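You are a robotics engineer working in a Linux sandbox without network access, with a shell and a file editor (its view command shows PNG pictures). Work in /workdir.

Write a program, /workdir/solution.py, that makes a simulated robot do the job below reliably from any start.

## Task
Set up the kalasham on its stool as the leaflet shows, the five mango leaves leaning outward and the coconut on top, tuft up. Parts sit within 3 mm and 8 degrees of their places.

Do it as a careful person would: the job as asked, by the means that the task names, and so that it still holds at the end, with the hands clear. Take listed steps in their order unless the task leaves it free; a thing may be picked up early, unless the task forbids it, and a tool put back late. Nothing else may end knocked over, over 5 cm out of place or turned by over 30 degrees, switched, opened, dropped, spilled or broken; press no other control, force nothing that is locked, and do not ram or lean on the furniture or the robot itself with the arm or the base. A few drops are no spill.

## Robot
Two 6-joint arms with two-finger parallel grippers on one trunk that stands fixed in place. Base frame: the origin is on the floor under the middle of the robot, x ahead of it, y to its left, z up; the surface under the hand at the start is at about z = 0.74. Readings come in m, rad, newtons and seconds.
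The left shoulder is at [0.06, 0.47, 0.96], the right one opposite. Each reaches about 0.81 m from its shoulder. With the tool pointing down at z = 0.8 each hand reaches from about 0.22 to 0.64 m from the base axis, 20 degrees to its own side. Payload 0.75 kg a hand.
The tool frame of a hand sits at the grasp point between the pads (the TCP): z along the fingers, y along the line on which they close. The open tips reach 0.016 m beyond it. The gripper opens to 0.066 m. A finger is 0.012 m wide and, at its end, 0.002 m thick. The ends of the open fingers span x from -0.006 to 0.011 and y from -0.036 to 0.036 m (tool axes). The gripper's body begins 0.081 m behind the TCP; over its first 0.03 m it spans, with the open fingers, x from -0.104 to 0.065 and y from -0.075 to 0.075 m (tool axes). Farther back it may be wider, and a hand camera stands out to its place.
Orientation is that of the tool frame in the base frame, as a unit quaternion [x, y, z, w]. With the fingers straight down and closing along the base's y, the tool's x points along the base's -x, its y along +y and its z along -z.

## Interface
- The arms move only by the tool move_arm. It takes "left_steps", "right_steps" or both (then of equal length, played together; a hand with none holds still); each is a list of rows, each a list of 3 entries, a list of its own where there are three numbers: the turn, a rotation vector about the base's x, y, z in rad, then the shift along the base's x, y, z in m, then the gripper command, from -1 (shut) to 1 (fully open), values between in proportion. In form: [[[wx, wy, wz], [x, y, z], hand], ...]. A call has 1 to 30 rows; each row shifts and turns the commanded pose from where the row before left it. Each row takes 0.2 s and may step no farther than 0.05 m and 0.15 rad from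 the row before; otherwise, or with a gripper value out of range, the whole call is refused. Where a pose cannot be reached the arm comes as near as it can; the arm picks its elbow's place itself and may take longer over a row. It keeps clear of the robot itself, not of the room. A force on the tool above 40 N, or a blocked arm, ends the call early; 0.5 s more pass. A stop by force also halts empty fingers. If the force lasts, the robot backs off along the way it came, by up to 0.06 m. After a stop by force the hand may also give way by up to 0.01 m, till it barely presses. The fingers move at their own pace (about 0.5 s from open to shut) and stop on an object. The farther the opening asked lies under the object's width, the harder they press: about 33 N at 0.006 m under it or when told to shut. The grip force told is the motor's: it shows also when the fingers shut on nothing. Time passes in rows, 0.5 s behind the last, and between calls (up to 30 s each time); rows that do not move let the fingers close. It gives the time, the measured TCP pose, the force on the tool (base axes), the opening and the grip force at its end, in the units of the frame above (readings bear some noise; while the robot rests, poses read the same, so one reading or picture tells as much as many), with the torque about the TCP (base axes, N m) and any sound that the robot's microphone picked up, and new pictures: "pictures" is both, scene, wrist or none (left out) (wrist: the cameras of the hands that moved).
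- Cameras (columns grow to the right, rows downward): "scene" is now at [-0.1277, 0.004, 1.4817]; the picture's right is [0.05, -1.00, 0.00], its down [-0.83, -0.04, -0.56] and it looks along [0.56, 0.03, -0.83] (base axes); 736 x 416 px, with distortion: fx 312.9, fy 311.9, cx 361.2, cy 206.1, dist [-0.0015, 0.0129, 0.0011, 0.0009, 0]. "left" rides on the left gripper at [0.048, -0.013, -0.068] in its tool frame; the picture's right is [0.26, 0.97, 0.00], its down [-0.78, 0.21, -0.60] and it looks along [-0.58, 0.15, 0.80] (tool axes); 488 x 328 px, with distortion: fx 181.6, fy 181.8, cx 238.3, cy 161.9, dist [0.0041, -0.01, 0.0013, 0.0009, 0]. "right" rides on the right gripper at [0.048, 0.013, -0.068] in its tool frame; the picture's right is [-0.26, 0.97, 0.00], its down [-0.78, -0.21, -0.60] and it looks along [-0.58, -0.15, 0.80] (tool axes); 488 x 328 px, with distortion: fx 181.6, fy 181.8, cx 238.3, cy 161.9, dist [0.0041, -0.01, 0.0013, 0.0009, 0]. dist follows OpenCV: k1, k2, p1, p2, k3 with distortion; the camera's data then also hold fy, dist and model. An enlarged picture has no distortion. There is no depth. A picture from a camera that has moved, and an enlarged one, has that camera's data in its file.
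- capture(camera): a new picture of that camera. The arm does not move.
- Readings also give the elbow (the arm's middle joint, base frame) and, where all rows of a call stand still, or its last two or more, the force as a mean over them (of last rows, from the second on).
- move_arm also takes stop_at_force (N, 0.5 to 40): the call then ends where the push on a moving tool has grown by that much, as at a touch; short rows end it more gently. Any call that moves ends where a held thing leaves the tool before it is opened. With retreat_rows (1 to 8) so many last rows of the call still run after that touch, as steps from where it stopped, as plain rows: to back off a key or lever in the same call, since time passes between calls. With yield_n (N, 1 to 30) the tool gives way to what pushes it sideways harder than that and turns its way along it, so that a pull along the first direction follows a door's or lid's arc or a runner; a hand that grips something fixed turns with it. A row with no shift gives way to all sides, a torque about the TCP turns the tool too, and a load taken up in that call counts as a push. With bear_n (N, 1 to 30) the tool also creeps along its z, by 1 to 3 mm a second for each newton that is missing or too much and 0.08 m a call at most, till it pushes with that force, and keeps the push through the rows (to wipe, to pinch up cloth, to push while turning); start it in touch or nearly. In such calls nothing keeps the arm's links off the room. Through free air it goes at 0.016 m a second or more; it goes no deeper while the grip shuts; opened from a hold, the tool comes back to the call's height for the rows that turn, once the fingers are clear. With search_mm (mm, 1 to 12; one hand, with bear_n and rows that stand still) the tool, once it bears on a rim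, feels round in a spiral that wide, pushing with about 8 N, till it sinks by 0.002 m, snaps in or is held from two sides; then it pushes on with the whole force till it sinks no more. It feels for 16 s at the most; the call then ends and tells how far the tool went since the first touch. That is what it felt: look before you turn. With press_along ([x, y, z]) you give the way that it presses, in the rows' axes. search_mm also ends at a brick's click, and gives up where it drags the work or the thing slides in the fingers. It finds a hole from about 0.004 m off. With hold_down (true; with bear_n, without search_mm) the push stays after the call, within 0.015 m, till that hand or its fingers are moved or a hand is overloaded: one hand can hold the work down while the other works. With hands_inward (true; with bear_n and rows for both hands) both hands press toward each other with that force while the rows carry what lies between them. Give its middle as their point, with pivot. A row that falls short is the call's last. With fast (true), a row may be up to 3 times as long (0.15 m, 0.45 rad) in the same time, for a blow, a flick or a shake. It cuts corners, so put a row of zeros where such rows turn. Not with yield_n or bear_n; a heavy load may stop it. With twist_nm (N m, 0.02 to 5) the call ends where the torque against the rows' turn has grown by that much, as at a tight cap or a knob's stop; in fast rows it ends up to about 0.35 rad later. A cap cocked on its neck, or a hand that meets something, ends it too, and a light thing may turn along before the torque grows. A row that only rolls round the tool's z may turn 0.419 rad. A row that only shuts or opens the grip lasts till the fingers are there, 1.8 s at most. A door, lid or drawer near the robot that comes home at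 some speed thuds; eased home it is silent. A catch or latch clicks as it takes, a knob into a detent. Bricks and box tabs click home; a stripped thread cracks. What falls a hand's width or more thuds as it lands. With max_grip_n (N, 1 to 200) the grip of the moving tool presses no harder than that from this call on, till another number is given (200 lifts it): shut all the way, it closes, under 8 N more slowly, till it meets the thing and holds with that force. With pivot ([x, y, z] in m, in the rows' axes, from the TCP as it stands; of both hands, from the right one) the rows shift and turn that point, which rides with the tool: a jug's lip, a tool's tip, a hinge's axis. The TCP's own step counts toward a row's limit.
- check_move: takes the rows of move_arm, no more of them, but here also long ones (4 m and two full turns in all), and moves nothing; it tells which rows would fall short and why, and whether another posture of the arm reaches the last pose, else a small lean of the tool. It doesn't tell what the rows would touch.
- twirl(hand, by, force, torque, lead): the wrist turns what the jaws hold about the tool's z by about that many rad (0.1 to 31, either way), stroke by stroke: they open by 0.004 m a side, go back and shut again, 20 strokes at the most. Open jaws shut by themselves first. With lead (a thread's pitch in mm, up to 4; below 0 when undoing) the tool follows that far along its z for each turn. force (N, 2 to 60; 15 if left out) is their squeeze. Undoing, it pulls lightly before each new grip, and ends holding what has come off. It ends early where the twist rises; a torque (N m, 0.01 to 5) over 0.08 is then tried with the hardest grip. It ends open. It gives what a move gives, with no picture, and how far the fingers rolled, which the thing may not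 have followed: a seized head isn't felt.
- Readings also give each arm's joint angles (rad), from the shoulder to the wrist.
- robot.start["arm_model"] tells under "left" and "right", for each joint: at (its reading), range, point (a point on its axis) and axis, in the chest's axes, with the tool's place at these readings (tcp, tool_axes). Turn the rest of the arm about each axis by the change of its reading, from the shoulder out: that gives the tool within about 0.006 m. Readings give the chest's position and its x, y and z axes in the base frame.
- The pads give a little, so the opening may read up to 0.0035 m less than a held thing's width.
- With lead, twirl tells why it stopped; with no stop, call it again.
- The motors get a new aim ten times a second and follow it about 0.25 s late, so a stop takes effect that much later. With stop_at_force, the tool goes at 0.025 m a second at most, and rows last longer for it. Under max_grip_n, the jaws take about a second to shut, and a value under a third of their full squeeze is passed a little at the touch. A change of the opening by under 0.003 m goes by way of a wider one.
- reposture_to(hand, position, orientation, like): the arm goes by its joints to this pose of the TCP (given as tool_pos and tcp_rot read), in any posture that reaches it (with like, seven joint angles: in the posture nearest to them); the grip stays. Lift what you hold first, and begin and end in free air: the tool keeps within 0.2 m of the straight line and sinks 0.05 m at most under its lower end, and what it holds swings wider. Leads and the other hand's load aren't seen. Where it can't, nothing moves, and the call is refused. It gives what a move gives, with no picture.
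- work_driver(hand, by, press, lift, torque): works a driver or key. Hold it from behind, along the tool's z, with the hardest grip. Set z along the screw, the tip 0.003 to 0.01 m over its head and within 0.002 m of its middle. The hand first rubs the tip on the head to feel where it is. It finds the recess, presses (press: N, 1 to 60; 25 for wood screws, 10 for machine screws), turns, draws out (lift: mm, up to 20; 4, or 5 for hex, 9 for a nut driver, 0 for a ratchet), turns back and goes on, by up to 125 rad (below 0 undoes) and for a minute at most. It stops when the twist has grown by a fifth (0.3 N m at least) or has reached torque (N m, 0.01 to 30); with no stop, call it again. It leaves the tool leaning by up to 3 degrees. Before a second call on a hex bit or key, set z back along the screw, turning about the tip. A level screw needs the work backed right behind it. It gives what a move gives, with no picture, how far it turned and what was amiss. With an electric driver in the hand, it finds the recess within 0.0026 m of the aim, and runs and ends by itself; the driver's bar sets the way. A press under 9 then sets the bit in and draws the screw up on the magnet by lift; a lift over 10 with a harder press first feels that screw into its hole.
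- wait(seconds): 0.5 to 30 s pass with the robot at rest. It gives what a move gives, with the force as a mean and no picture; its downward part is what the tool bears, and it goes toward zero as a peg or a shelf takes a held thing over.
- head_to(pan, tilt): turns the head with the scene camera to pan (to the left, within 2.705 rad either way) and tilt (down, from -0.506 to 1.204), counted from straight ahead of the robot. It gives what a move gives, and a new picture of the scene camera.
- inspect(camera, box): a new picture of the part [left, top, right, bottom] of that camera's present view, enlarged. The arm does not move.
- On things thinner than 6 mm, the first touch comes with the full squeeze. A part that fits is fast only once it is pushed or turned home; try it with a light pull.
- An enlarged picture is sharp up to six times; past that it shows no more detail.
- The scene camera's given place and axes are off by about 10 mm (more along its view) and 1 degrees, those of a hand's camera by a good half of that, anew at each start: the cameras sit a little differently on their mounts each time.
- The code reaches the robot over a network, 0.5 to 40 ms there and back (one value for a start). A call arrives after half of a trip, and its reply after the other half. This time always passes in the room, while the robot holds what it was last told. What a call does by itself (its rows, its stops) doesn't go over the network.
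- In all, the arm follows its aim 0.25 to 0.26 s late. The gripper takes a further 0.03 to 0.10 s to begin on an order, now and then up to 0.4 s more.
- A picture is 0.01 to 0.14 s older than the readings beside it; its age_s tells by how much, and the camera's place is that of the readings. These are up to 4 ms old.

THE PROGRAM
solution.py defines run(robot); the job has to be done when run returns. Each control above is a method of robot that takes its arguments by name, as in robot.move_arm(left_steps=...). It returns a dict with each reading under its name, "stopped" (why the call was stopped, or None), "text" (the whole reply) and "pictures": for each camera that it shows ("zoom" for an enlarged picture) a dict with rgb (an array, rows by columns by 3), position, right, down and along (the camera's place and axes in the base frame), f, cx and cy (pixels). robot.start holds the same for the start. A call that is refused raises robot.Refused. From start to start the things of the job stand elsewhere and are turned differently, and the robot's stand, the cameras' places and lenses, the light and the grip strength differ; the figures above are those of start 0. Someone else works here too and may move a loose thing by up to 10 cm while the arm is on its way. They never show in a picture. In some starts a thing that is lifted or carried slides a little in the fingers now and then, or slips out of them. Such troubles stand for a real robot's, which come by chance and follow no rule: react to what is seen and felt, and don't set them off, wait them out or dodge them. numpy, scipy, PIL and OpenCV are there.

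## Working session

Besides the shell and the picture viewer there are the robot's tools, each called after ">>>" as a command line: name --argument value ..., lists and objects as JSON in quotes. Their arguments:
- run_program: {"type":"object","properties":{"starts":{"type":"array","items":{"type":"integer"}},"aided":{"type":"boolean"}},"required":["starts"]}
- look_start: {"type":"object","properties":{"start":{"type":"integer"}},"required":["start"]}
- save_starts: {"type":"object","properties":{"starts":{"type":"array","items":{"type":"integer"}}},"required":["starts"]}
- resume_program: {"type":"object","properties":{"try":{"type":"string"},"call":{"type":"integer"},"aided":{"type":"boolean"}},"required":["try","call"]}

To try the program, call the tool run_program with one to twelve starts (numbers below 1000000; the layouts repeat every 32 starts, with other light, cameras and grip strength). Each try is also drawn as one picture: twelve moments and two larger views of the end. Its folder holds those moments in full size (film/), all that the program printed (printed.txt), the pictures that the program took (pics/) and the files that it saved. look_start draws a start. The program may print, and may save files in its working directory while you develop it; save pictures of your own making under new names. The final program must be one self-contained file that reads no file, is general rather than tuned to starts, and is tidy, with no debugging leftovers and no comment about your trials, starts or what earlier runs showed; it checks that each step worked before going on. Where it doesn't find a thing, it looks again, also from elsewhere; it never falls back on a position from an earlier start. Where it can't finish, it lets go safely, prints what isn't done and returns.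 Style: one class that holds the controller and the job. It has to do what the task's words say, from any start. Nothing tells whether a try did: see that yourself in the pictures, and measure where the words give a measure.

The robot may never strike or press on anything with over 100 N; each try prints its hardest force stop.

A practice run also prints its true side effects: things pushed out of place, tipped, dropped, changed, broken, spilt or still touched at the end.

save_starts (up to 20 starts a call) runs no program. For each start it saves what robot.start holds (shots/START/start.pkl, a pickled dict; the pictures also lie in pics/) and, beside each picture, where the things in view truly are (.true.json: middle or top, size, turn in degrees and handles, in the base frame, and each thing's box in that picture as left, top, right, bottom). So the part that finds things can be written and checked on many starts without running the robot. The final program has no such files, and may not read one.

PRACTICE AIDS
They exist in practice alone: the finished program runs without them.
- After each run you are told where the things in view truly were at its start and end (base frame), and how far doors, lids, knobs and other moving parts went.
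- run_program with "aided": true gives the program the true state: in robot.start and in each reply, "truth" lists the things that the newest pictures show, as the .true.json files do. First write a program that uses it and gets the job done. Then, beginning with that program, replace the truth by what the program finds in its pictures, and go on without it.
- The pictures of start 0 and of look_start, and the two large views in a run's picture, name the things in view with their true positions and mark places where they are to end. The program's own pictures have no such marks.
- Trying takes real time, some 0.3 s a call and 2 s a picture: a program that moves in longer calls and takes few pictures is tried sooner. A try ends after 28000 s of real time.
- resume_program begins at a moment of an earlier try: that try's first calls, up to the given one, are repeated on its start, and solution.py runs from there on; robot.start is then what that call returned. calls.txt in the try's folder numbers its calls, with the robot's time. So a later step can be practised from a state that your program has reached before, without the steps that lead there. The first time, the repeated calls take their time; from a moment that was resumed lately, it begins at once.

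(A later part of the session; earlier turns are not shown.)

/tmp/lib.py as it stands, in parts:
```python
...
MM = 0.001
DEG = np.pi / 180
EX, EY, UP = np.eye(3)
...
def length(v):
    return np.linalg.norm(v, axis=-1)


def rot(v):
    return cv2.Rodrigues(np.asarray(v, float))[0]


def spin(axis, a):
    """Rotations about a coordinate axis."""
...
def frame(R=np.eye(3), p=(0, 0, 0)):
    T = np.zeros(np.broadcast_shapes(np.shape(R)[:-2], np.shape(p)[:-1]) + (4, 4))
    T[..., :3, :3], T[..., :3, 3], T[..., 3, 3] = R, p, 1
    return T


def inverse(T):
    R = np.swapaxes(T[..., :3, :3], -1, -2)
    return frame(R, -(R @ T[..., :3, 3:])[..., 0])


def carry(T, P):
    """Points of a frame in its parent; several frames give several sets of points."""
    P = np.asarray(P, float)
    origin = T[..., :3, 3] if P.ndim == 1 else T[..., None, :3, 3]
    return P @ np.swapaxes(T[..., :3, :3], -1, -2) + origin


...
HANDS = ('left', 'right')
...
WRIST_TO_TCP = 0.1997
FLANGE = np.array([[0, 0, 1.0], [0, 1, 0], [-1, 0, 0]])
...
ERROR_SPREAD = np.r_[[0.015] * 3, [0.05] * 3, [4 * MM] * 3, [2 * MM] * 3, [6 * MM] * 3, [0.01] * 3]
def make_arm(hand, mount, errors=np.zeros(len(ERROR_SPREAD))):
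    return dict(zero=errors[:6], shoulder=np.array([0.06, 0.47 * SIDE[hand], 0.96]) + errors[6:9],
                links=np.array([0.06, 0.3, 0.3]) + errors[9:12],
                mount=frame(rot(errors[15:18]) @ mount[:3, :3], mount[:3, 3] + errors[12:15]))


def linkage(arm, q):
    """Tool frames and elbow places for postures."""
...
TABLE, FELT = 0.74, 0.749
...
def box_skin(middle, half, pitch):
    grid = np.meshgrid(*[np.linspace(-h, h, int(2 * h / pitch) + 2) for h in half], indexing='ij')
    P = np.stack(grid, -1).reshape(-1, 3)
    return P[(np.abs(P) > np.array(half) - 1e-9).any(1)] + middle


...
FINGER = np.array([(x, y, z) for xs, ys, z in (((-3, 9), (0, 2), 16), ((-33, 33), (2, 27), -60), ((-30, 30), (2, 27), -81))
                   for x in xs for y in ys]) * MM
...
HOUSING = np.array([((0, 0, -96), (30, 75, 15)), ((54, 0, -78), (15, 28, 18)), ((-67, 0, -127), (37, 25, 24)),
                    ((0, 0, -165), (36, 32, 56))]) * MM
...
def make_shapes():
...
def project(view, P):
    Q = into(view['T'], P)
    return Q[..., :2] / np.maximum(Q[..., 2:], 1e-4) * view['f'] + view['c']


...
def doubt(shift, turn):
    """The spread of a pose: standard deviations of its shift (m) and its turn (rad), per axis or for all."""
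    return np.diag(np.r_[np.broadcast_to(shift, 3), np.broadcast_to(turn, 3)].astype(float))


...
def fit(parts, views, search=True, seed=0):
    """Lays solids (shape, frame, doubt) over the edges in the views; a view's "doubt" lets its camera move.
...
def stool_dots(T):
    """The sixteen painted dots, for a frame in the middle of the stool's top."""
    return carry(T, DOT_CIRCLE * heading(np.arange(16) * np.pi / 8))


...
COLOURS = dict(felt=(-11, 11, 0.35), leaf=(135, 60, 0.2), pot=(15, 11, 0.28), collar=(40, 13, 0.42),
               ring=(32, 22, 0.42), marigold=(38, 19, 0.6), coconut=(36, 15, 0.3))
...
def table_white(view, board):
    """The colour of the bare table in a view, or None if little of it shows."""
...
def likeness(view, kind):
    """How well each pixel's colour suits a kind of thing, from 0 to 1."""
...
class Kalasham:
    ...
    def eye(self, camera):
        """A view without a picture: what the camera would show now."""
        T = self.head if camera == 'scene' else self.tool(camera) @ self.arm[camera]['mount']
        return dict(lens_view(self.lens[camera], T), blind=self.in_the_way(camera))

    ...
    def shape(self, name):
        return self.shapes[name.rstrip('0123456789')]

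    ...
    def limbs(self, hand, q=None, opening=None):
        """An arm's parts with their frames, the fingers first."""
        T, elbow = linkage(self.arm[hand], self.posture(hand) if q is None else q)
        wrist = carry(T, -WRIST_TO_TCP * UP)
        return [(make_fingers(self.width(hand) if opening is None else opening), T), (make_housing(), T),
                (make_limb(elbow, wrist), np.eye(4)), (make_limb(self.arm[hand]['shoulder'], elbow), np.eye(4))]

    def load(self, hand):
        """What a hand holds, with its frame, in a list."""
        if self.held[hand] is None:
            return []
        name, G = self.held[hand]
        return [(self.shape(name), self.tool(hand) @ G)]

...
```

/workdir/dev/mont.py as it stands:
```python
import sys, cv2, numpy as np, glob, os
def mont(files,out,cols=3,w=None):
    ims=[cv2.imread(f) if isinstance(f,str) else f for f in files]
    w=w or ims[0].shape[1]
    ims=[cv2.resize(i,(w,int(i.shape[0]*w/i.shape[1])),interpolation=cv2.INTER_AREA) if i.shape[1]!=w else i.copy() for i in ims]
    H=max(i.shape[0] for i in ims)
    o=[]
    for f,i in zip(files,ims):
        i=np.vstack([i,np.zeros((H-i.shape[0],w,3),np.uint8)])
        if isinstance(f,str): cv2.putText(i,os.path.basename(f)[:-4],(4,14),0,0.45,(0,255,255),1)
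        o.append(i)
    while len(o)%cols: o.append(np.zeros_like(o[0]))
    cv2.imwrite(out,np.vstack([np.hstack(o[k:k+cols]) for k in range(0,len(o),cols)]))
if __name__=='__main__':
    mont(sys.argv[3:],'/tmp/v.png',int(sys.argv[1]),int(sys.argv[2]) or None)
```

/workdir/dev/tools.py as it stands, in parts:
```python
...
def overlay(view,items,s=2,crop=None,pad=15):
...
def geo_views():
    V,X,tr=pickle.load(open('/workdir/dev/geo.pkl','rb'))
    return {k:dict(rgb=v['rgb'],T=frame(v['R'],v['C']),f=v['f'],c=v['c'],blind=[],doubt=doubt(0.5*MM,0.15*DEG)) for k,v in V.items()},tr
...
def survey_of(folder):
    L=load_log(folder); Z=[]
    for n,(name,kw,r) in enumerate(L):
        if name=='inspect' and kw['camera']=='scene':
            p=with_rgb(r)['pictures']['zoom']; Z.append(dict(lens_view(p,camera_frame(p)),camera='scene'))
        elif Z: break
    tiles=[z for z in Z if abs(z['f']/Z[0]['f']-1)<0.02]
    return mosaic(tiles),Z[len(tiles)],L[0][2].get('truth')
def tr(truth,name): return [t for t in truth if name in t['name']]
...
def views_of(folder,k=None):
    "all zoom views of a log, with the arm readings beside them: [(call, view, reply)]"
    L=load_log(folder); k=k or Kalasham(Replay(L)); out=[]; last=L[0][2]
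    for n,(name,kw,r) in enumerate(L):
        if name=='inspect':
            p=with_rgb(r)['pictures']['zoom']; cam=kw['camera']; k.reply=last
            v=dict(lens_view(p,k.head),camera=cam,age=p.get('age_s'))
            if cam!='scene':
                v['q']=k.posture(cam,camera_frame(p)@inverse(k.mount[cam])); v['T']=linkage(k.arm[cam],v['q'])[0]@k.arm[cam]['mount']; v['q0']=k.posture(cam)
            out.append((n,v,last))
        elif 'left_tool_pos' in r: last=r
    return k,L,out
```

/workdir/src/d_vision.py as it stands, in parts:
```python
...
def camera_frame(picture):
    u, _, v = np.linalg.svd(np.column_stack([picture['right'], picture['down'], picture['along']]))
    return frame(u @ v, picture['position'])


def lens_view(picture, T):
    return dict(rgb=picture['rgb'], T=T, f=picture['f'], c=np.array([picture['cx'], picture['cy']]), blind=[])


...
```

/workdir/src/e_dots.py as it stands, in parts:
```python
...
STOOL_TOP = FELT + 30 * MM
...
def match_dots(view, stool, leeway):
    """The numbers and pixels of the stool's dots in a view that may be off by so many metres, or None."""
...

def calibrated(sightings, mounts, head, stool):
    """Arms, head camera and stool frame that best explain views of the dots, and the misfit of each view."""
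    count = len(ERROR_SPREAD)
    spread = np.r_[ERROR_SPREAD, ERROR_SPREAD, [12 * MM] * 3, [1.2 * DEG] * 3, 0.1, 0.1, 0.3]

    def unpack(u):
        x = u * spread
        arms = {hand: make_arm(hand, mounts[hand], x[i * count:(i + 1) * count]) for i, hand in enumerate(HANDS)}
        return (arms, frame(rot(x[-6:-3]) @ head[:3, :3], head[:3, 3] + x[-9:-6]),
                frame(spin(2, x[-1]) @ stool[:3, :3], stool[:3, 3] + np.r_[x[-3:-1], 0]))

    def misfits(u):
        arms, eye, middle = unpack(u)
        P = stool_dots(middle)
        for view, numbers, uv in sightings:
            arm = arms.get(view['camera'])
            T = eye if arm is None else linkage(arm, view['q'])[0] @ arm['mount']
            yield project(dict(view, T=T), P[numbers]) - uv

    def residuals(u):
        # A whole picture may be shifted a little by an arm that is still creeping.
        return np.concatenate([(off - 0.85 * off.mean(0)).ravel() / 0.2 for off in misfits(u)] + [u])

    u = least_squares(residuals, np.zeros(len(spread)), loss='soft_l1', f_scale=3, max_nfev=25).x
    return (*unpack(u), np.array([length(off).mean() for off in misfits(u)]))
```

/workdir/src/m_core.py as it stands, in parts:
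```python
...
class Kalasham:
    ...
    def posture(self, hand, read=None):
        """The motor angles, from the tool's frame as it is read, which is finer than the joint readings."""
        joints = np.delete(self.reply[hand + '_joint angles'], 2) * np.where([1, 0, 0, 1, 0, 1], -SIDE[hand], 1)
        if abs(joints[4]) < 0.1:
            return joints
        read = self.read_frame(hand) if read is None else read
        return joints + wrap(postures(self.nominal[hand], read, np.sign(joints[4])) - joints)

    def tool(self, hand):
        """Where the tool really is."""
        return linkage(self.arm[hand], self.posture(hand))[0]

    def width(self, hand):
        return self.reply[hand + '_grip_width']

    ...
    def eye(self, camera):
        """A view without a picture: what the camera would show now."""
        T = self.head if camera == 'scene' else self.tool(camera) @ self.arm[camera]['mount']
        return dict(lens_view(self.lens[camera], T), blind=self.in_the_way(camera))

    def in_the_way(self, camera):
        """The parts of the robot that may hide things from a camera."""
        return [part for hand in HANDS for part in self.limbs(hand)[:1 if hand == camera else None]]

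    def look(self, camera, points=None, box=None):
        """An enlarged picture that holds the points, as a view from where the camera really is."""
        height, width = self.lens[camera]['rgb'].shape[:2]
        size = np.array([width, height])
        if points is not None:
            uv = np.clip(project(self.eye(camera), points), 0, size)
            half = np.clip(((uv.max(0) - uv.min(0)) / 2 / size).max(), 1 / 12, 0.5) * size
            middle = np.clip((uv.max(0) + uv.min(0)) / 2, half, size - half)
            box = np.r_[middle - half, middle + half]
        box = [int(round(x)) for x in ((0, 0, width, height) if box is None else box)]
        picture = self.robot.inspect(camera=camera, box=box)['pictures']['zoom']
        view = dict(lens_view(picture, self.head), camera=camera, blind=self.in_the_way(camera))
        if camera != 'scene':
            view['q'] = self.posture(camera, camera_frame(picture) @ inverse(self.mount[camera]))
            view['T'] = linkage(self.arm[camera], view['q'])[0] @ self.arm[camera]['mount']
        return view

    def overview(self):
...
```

```bash
cd /workdir; cat > dev/c7.py <<'E'
from tools import *
data=pickle.load(open('dev/c4.pkl','rb'))
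def chain(arm,q,w,t):
    q=q+arm['zero']; a,u,f=arm['links']; E=lambda i:frame(rot(w[i]),t[i])
    return frame(p=arm['shoulder'])@E(0)@frame(spin(2,q[:,0]))@E(1)@frame(spin(1,q[:,1]))@frame(p=(a,0,u))@E(2)@frame(spin(1,q[:,2]-np.pi/2))@E(3)@frame(spin(0,q[:,3]),(f,0,0))@E(4)@frame(spin(1,q[:,4]))@E(5)@frame(spin(0,q[:,5]),(WRIST_TO_TCP,0,0))@frame(FLANGE)
names=['w%d%s'%(i,a) for i in range(6) for a in 'xyz']+['t%d%s'%(i,a) for i in range(6) for a in 'xyz']+['%s%d'%(n,i) for n in ('gain','sin','cos','sin2','cos2','dir','sgn','sag') for i in range(6)]+['scale','f']
for tag,h,mount,S,rows in data:
    Q=np.array([v['q'] for v,n,u in rows]); D=np.array([v['dir'] for v,n,u in rows]); TQ=np.array([v['tq'] for v,n,u in rows]); m=len(Q)
    F=np.array([Q,np.sin(Q),np.cos(Q),np.sin(2*Q),np.cos(2*Q),D,np.tanh(TQ/0.02),TQ])
    sp=np.r_[ERROR_SPREAD,0.02,0.02,0.03,[0.0007]*6*m,[0.03]*len(names)]; n0=21+6*m
    def r(u):
        x=u*sp; arm=make_arm(h,mount,x[:18]); S2=frame(spin(2,x[20])@S[:3,:3],S[:3,3]+np.r_[x[18:20],0]); e=x[n0:]
        T=chain(arm,Q+x[21:n0].reshape(-1,6)+(F*e[36:84].reshape(8,1,6)).sum(0),e[:18].reshape(6,3),e[18:36].reshape(6,3))@arm['mount']
        P=S2[:3,3]+(stool_dots(S2)-S2[:3,3])*(1+e[84])
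        return np.concatenate([(project(dict(v,T=t,f=v['f']*(1+e[85])),P[num])-uv).ravel()/0.1 for t,(v,num,uv) in zip(T,rows)]+[u])
    u=np.zeros(len(sp))
    for it in range(4):
        r0=r(u); J=np.column_stack([(r(u+1e-4*d)-r0)/1e-4 for d in np.eye(len(u))]); u[:n0]-=np.linalg.lstsq(J[:,:n0],r0,rcond=None)[0]
    r0=r(u); sel=list(range(n0)); print(tag,'base',round(r0@r0))
    for rd in range(3):
        o=[]
        for j in range(n0,len(u)):
            if j in sel: continue
            x=np.linalg.lstsq(J[:,sel+[j]],-r0,rcond=None)[0]; e=r0+J[:,sel+[j]]@x; o.append((round(e@e),j,round(x[-1]*30,1)))
        o.sort(); print('   ',[(names[j-n0],c,x) for c,j,x in o[:6]]); sel.append(o[0][1])
E
python3 dev/c7.py | sed 's/np.float64//g'
```

```text
32l base 313
    [('sag3', 229, (12.7)), ('sin23', 237, (-4.6)), ('sgn3', 241, (3.4)), ('sin3', 247, (-5.2)), ('gain3', 253, (-4.1)), ('w3z', 279, (-5.2))]
    [('t1y', 203, (1.8)), ('t2y', 203, (1.8)), ('t3y', 203, (1.8)), ('cos4', 203, (-7.7)), ('gain4', 204, (5.9)), ('cos24', 206, (-3.5))]
    [('gain4', 187, (4.7)), ('cos4', 187, (-6.2)), ('dir4', 188, (2.1)), ('cos24', 190, (-2.7)), ('sin4', 191, (7.2)), ('sin24', 193, (-4.3))]
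32r base 188
    [('t4y', 181, (0.8)), ('t5y', 181, (0.8)), ('f', 181, (2.9)), ('dir1', 182, (-1.1)), ('gain5', 183, (0.6)), ('w2z', 184, (2.2))]
    [('f', 175, (2.9)), ('w2z', 178, (2.1)), ('t5x', 178, (11.4)), ('t1y', 179, (-0.5)), ('t2y', 179, (-0.5)), ('t3y', 179, (-0.5))]
    [('w2z', 171, (2.1)), ('t3z', 171, (-2.6)), ('t5x', 171, (11.2)), ('cos5', 172, (-1.2)), ('sag4', 172, (-6.4)), ('w1x', 173, (2.2))]
33l base 193
    [('sag3', 176, (-5.0)), ('sin23', 179, (1.8)), ('sgn3', 179, (-1.5)), ('sin3', 181, (2.3)), ('f', 181, (3.6)), ('gain3', 182, (1.9))]
    [('f', 169, (2.9)), ('sin2', 171, (5.7)), ('cos22', 171, (-1.9)), ('gain1', 172, (-3.7)), ('gain2', 172, (2.0)), ('sin1', 172, (-4.7))]
    [('cos22', 164, (-1.8)), ('gain2', 165, (1.9)), ('sin2', 165, (5.4)), ('cos2', 165, (-2.2)), ('w4z', 166, (-1.4)), ('gain1', 166, (-3.3))]
33r base 194
    [('w0x', 159, (6.8)), ('sag3', 178, (-5.3)), ('w1x', 180, (4.3)), ('gain3', 183, (2.1)), ('w2z', 184, (2.9)), ('sin3', 184, (2.3))]
    [('t4y', 151, (1.0)), ('t5y', 151, (1.0)), ('f', 151, (2.7)), ('w3z', 155, (-1.6)), ('gain1', 155, (2.9)), ('gain2', 155, (-1.7))]
    [('f', 144, (2.6)), ('cos2', 147, (1.9)), ('cos22', 147, (1.5)), ('w3z', 148, (-1.4)), ('t5z', 148, (0.7)), ('gain1', 148, (2.6))]
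```

```bash
cd /workdir; python3 - <<'E'
s=open('src/e_dots.py').read()
i=s.index('def calibrated(')
s=s[:i]+'''def calibrated(sightings, mounts, head, stool):
    """Arms, head camera and stool frame that best explain views of the dots, and the misfit of each view."""
    count = len(ERROR_SPREAD)
    spread = np.r_[ERROR_SPREAD, ERROR_SPREAD, [12 * MM] * 3, [1.2 * DEG] * 3, 0.1, 0.1, 0.3]
    own = dict(left=np.arange(count), right=count + np.arange(count), scene=2 * count + np.arange(6))

    def unpack(u):
        x = u * spread
        return ({hand: make_arm(hand, mounts[hand], x[own[hand]]) for hand in HANDS},
                frame(rot(x[-6:-3]) @ head[:3, :3], head[:3, 3] + x[-9:-6]),
                frame(spin(2, x[-1]) @ stool[:3, :3], stool[:3, 3] + np.r_[x[-3:-1], 0]))

    def misfit(state, view, numbers, uv):
        arm = state[0].get(view['camera'])
        T = state[1] if arm is None else linkage(arm, view['q'])[0] @ arm['mount']
        return (project(dict(view, T=T), stool_dots(state[2])[numbers]) - uv).ravel()

    u = np.zeros(len(spread))
    for step in range(5):
        state, nudged = unpack(u), [unpack(u + 1e-3 * d) for d in np.eye(len(u))]
        normal_matrix, pull, misses = np.eye(len(u)), -u, []
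        for sighting in sightings:
            camera, off = sighting[0]['camera'], misfit(state, *sighting)
            J = np.zeros((len(off), len(u)))
            for i in np.r_[own[camera], -3:0]:
                J[:, i] = (misfit(nudged[i], *sighting) - off) / 1e-3
            # Each view of a hand is also off by the play in its joints.
            play = J[:, own[camera][:6]] / ERROR_SPREAD[:6] * (0 if camera == 'scene' else 0.0015)
            W = np.linalg.inv(play @ play.T + 0.15 ** 2 * np.eye(len(off)))
            W /= max(off @ W @ off / 60, 1) if step > 2 else 1
            normal_matrix, pull = normal_matrix + J.T @ W @ J, pull - J.T @ W @ off
            misses.append(length(off.reshape(-1, 2)).mean())
        u = u + np.linalg.solve(normal_matrix, pull)
    return (*unpack(u), np.array(misses))


'''
open('src/e_dots.py','w').write(s)
s=open('src/m_core.py').read()
s=s.replace('''        view = dict(lens_view(picture, self.head), camera=camera, blind=self.in_the_way(camera))
        if camera != 'scene':
            view['q'] = self.posture(camera, camera_frame(picture) @ inverse(self.mount[camera]))
            view['T'] = linkage(self.arm[camera], view['q'])[0] @ self.arm[camera]['mount']
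        return view
''','''        return dict(eye, **lens_view(picture, eye['T']))
''')
s=s.replace('''        height, width = self.lens[camera]['rgb'].shape[:2]
        size = np.array([width, height])
        if points is not None:
            uv = np.clip(project(self.eye(camera), points), 0, size)''','''        eye = self.eye(camera)
        size = np.array(eye['rgb'].shape[1::-1])
        if points is not None:
            uv = np.clip(project(eye, points), 0, size)''')
s=s.replace('''((0, 0, width, height) if box''','''((0, 0, *size) if box''')
s=s.replace('''        T = self.head if camera == 'scene' else self.tool(camera) @ self.arm[camera]['mount']
        return dict(lens_view(self.lens[camera], T), blind=self.in_the_way(camera))

    def in_the_way(self, camera):
        """The parts of the robot that may hide things from a camera."""
        return [part for hand in HANDS for part in self.limbs(hand)[:1 if hand == camera else None]]
''','''        blind = [part for hand in HANDS for part in self.limbs(hand)[:1 if hand == camera else None]]
        view = dict(lens_view(self.lens[camera], self.head), camera=camera, blind=blind)
        if camera != 'scene':
            view.update(q=self.posture(camera), T=self.tool(camera) @ self.arm[camera]['mount'])
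        return view
''')
open('src/m_core.py','w').write(s)
s=open('src/d_vision.py').read()
s=s.replace(", c=np.array([picture['cx'], picture['cy']]), blind=[])",", c=np.array([picture['cx'], picture['cy']]))")
open('src/d_vision.py','w').write(s)
s=open('dev/tools.py').read()
s=s.replace("v=dict(lens_view(p,k.head),camera=cam,age=p.get('age_s'))","v=dict(lens_view(p,k.head),camera=cam,blind=[])").replace("v['q']=k.posture(cam,camera_frame(p)@inverse(k.mount[cam]));","v['q']=k.posture(cam);").replace("dict(lens_view(p,camera_frame(p)),camera='scene')","dict(lens_view(p,camera_frame(p)),camera='scene',blind=[])")
s=s.replace("    return k,L,out\n","    return k,L,out\n"+'''def recal(folder):
    "replays the calibration of a run; gives k, log, views (with calibrated frames)"
    k,L,V=views_of(folder); st=tr(L[0][2]['truth'],'stool')[0]; S=frame(spin(2,st['yaw']*DEG),np.r_[st['centre'][:2],STOOL_TOP]); sg=[]; head=k.head
    def fix(v): v['T']=k.head if v['camera']=='scene' else linkage(k.arm[v['camera']],v['q'])[0]@k.arm[v['camera']]['mount']
    i0=[i for i,(n,v,r) in enumerate(V) if v['camera']!='scene'][0]
    for n,v,r in V[i0-1:i0+16]:
        fix(v); m=match_dots(v,S,0.06)
        if m is not None: sg.append((v,*m)); k.arm,k.head,S,mis=calibrated(sg,k.mount,head,S)
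    for n,v,r in V: fix(v)
    k.at['stool']=S; print('misfit',mis.round(1)); return k,L,V
''')
open('dev/tools.py','w').write(s)
E
cat > dev/g4.py <<'E'
from tools import *
out={}
for f in ('runs/010_start32','runs/010_start33'):
    t0=time.time(); k,L,V=recal(f); print(time.time()-t0,[(k.arm[h]['zero']*1000).round() for h in HANDS])
    G=[]
    for n,v,r in V[-25:-1]:
        k.reply=r; G.append((v,k.tool('right'),k.width('right')))
    out[f[-2:]]=G
pickle.dump(out,open('dev/grip.pkl','wb'))
E
python3 dev/g4.py; cat > dev/g5.py <<'E'
from tools import *
G=pickle.load(open('dev/grip.pkl','rb'))
def plan(v,T,axis,at,half=(110,125),mid=(0,-95),s=3):
    "the picture laid onto a plane of the tool frame (normal: axis), z downward"
    a,z=np.meshgrid(np.arange(-half[0]*s,half[0]*s)/s+mid[0],np.arange(-half[1]*s,half[1]*s)/s+mid[1]); P=np.zeros(a.shape+(3,)); P[...,1-axis]=a; P[...,2]=z; P[...,axis]=at
    im=cv2.remap(v['rgb'][...,::-1].copy(),project(v,carry(T,P.reshape(-1,3)*MM)).reshape(a.shape+(2,)).astype(np.float32),None,cv2.INTER_CUBIC)
    return (255*(im/255)**0.6).astype(np.uint8)
def draw(v,T,op,s=1.5):
    im=cv2.resize((255*(v['rgb'][...,::-1]/255)**0.6).astype(np.uint8),None,fx=s,fy=s)
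    def line(a,b,c): cv2.line(im,*[tuple(int(x) for x in (project(v,carry(T,p))+0.5)*s) for p in (a,b)],c,1,cv2.LINE_AA)
    for sg in (1,-1):
        F=(FINGER+EY*op/2)*[1,sg,1]
        for i in range(0,len(F),4):
            for a,b in ((0,1),(1,3),(3,2),(2,0)):
                line(F[i+a],F[i+b],(0,255,255))
                if i: line(F[i+a],F[i+a-4],(0,255,255))
    for m,h in HOUSING:
        C=box_skin(m,h,1)
        for a in range(8):
            for b in (1,2,4):
                if a&b: line(C[a],C[a-b],(255,255,0))
    return im
if __name__=='__main__':
    g=G[sys.argv[1]]; mont([draw(*g[int(i)]) for i in sys.argv[2:]],'/tmp/v.png',2,730)
E
python3 dev/g5.py 33 0 4 8 12 16 20
```

```text
misfit [0.1 0.5 2.7 1.3 2.  2.  3.7 0.6 1.2 1.8 0.2 0.7 0.5 1.  0.3 2.4 0.6]
4.7279908657073975 [array([-36.,   8.,  -9.,  78., -52., -27.]), array([-15.,  -0.,  -2.,   3.,  41., -38.])]
misfit [0.1 0.2 1.5 1.4 1.7 1.4 0.5 1.6 2.1 0.6 0.6 0.9 0.3 1.1 1.2 0.5 2.9]
5.00409197807312 [array([  9.,   3.,  -3., -37., -45.,  82.]), array([-22.,  -8.,   2.,  41.,   0.,  -8.])]
```

View /tmp/v.png

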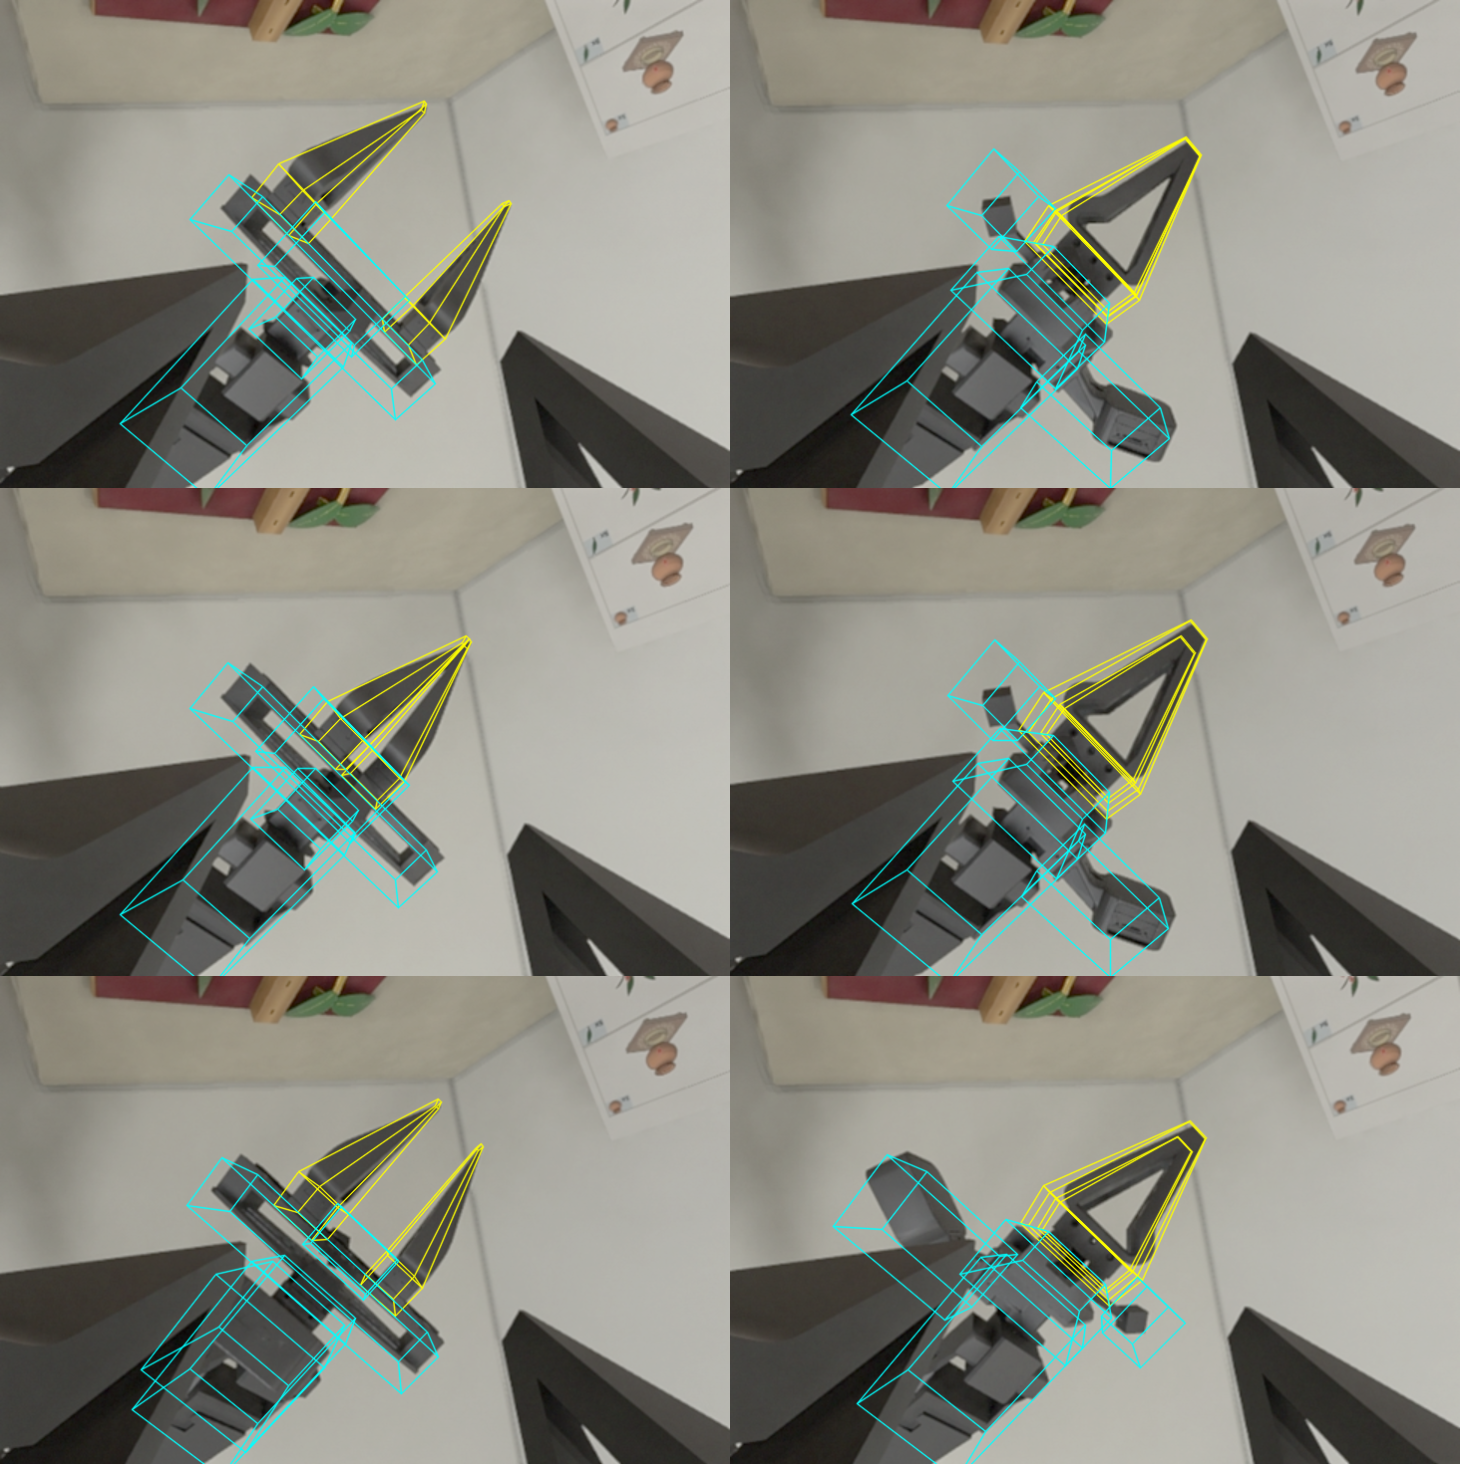

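```bash
cd /workdir; cat > /tmp/t.py <<'E'
import sys; sys.path.insert(0,'/workdir/dev')
from g5 import *
g=G['33']; h=G['32']
mont([draw(*x,s=1) for x in (g[1],g[5],g[9],g[17],g[3],g[7],h[5],h[9],h[7])],'/tmp/v.png',3,488)
E
python3 /tmp/t.py
```

```text
(no output)
```

View /tmp/v.png

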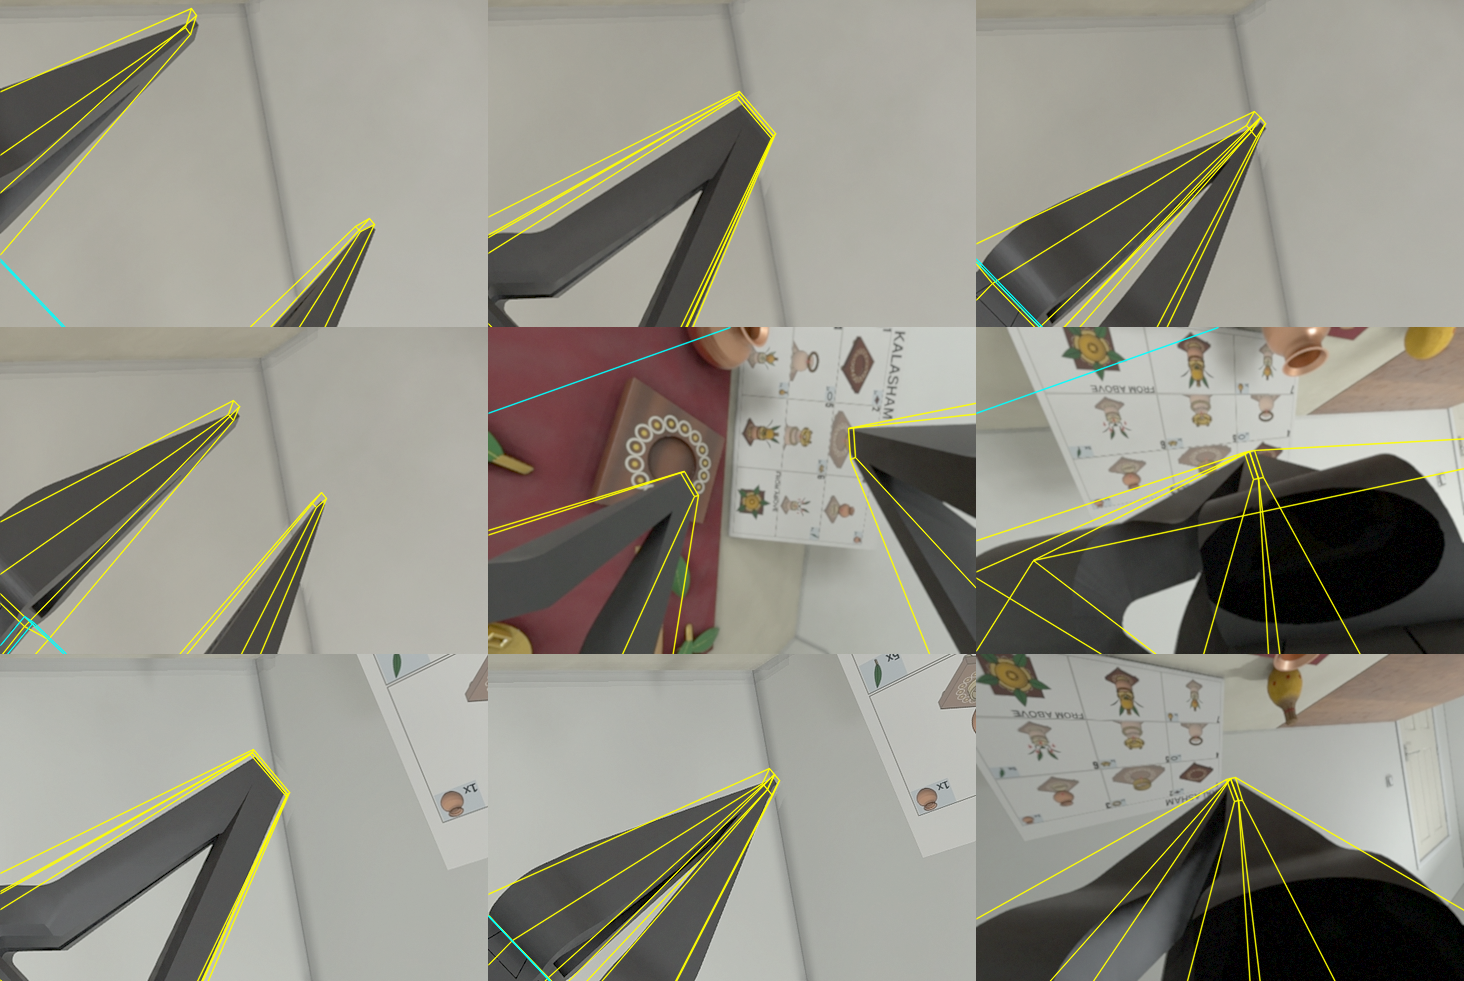

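```bash
cd /workdir
cat > /tmp/t.py <<'E'
import sys; sys.path.insert(0,'/workdir/dev')
from tools import *
out=pickle.load(open('dev/surv.pkl','rb')); acc=0;cnt=0
for n,(v,t) in out.items():
    b=tr(t,'board')[0]; B=frame(spin(2,b['yaw']*DEG+np.pi/2),b['centre']); print(n,b['centre'][:2],b['yaw'],end='; ')
    g=np.stack(np.meshgrid(np.arange(750,-750,-1.5)*MM,np.arange(450,-350,-1.5)*MM),-1)
    W=carry(B,np.dstack([g[...,1],g[...,0],0*g[...,0]]).reshape(-1,3)); W[:,2]=0.74
    uv=project(v,W).reshape(g.shape).astype(np.float32); im=cv2.remap(v['rgb'][...,::-1].copy(),uv,None,cv2.INTER_LINEAR).astype(float)
    acc=acc+im; cnt=cnt+(im.sum(-1,keepdims=True)>0)
im=(acc/np.maximum(cnt,1)).astype(np.uint8)
for x in range(-700,701,100): im[::6,int((750-x)/1.5)]=(255,255,0)
for y in range(-300,401,100): im[int((450-y)/1.5),::6]=(255,255,0)
cv2.imwrite('/tmp/v.png',im)
E
python3 /tmp/t.py
```

```text
32 [0.5, -0.01] -90.0; 33 [0.5, -0.01] -90.0; 34 [0.499, -0.002] -89.0; 35 [0.487, -0.067] -88.0; 36 [0.45, -0.01] -90.0; 37 [0.454, -0.027] -91.0; 38 [0.45, -0.06] -90.0; 39 [0.453, 0.001] -90.0; 40 [0.5, -0.06] -90.0; 41 [0.5, -0.06] -91.0; 42 [0.492, -0.004] -91.0; 43 [0.5, -0.06] -90.0; 
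```

View /tmp/v.png

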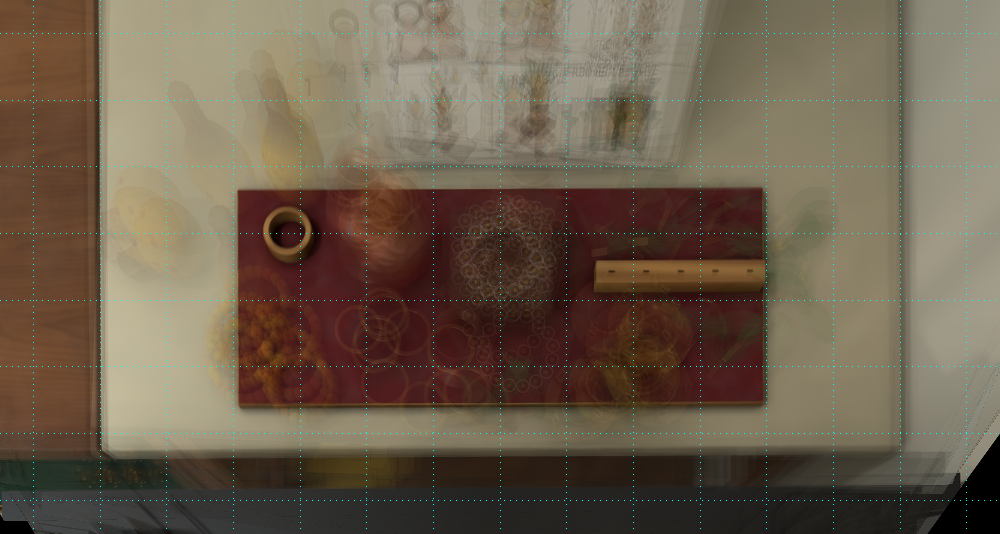

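```bash
cd /workdir; cat > /tmp/t.py <<'E'
import sys; sys.path.insert(0,'/workdir/dev')
from tools import *
out=pickle.load(open('dev/surv.pkl','rb')); ims=[]
for n in (32,33,36,39):
    v,t=out[n]; b=tr(t,'board')[0]; B=frame(spin(2,b['yaw']*DEG+np.pi/2),np.r_[b['centre'][:2],FELT]); v['white']=table_white(v,B); print(v['white'])
    uv=project(v,carry(B,np.array([(x,y,z) for x in(-.2,.2) for y in(-.5,.55) for z in(0,.05)]))); lo=np.maximum(uv.min(0),0).astype(int); hi=uv.max(0).astype(int)
    L={k:likeness(v,k) for k in COLOURS}
    a=np.dstack([L['pot'],L['leaf'],L['coconut']*0.5+L['ring']*0.5])*255
    ims+= [(255*(v['rgb'][lo[1]:hi[1],lo[0]:hi[0],::-1]/255)**0.7).astype(np.uint8),a[lo[1]:hi[1],lo[0]:hi[0]].astype(np.uint8)]
mont(ims,'/tmp/v.png',2,780)
E
python3 /tmp/t.py
```

```text
[0.983 1.    0.88 ]
[1.102 1.    0.776]
[1.054 1.    0.806]
[1.065 1.    0.775]
```

View /tmp/v.png

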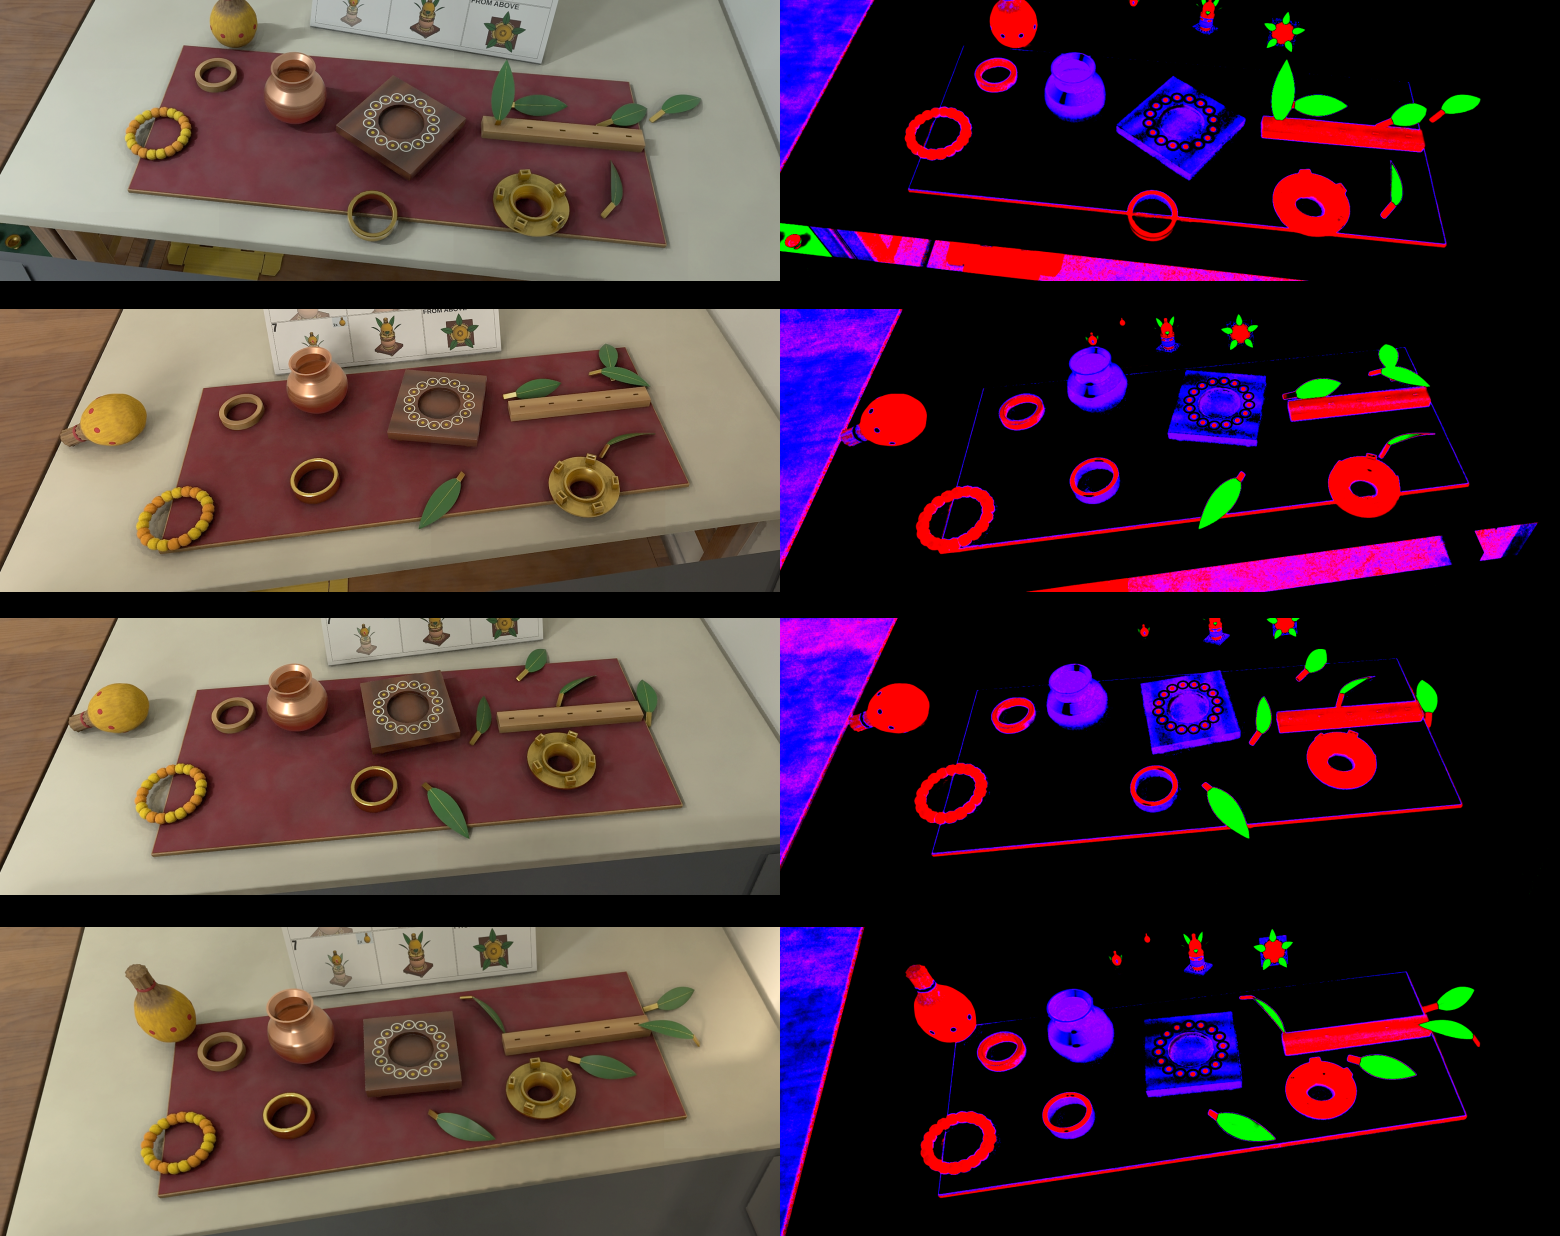

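```bash
cd /workdir; cat > /tmp/t.py <<'E'
import sys; sys.path.insert(0,'/workdir/dev')
from tools import *
V,t=geo_views(); S=make_shapes()
m=tr(t,'marigold')[0]; p=tr(t,'kalasham pot')[0]; r=tr(t,'pot ring')[0]
M=frame(spin(2,m['yaw']*DEG),np.array(m['centre'])-[0,0,.011]); P=frame(p=np.r_[p['centre'][:2],FELT])
ims=[overlay(V['5_035'],[(S['marigold'],M)],1.5)]
for k in ('5_039','5_041'):
    (q,),w=fit([(S['pot'],P,doubt([2*MM,2*MM,0.1*MM],0.001))],[V[k]]); ims.append(overlay(w[0],[(S['pot'],q['T'])],1.5)); print(q['match'])
ims.append(cv2.resize(V['5_032']['rgb'][...,::-1],None,fx=1.5,fy=1.5))
mont([(255*(i/255)**0.75).astype(np.uint8) for i in ims],'/tmp/v.png',2,730)
E
python3 /tmp/t.py
```

```text
0.5068471737731298
0.33743500367791346
```

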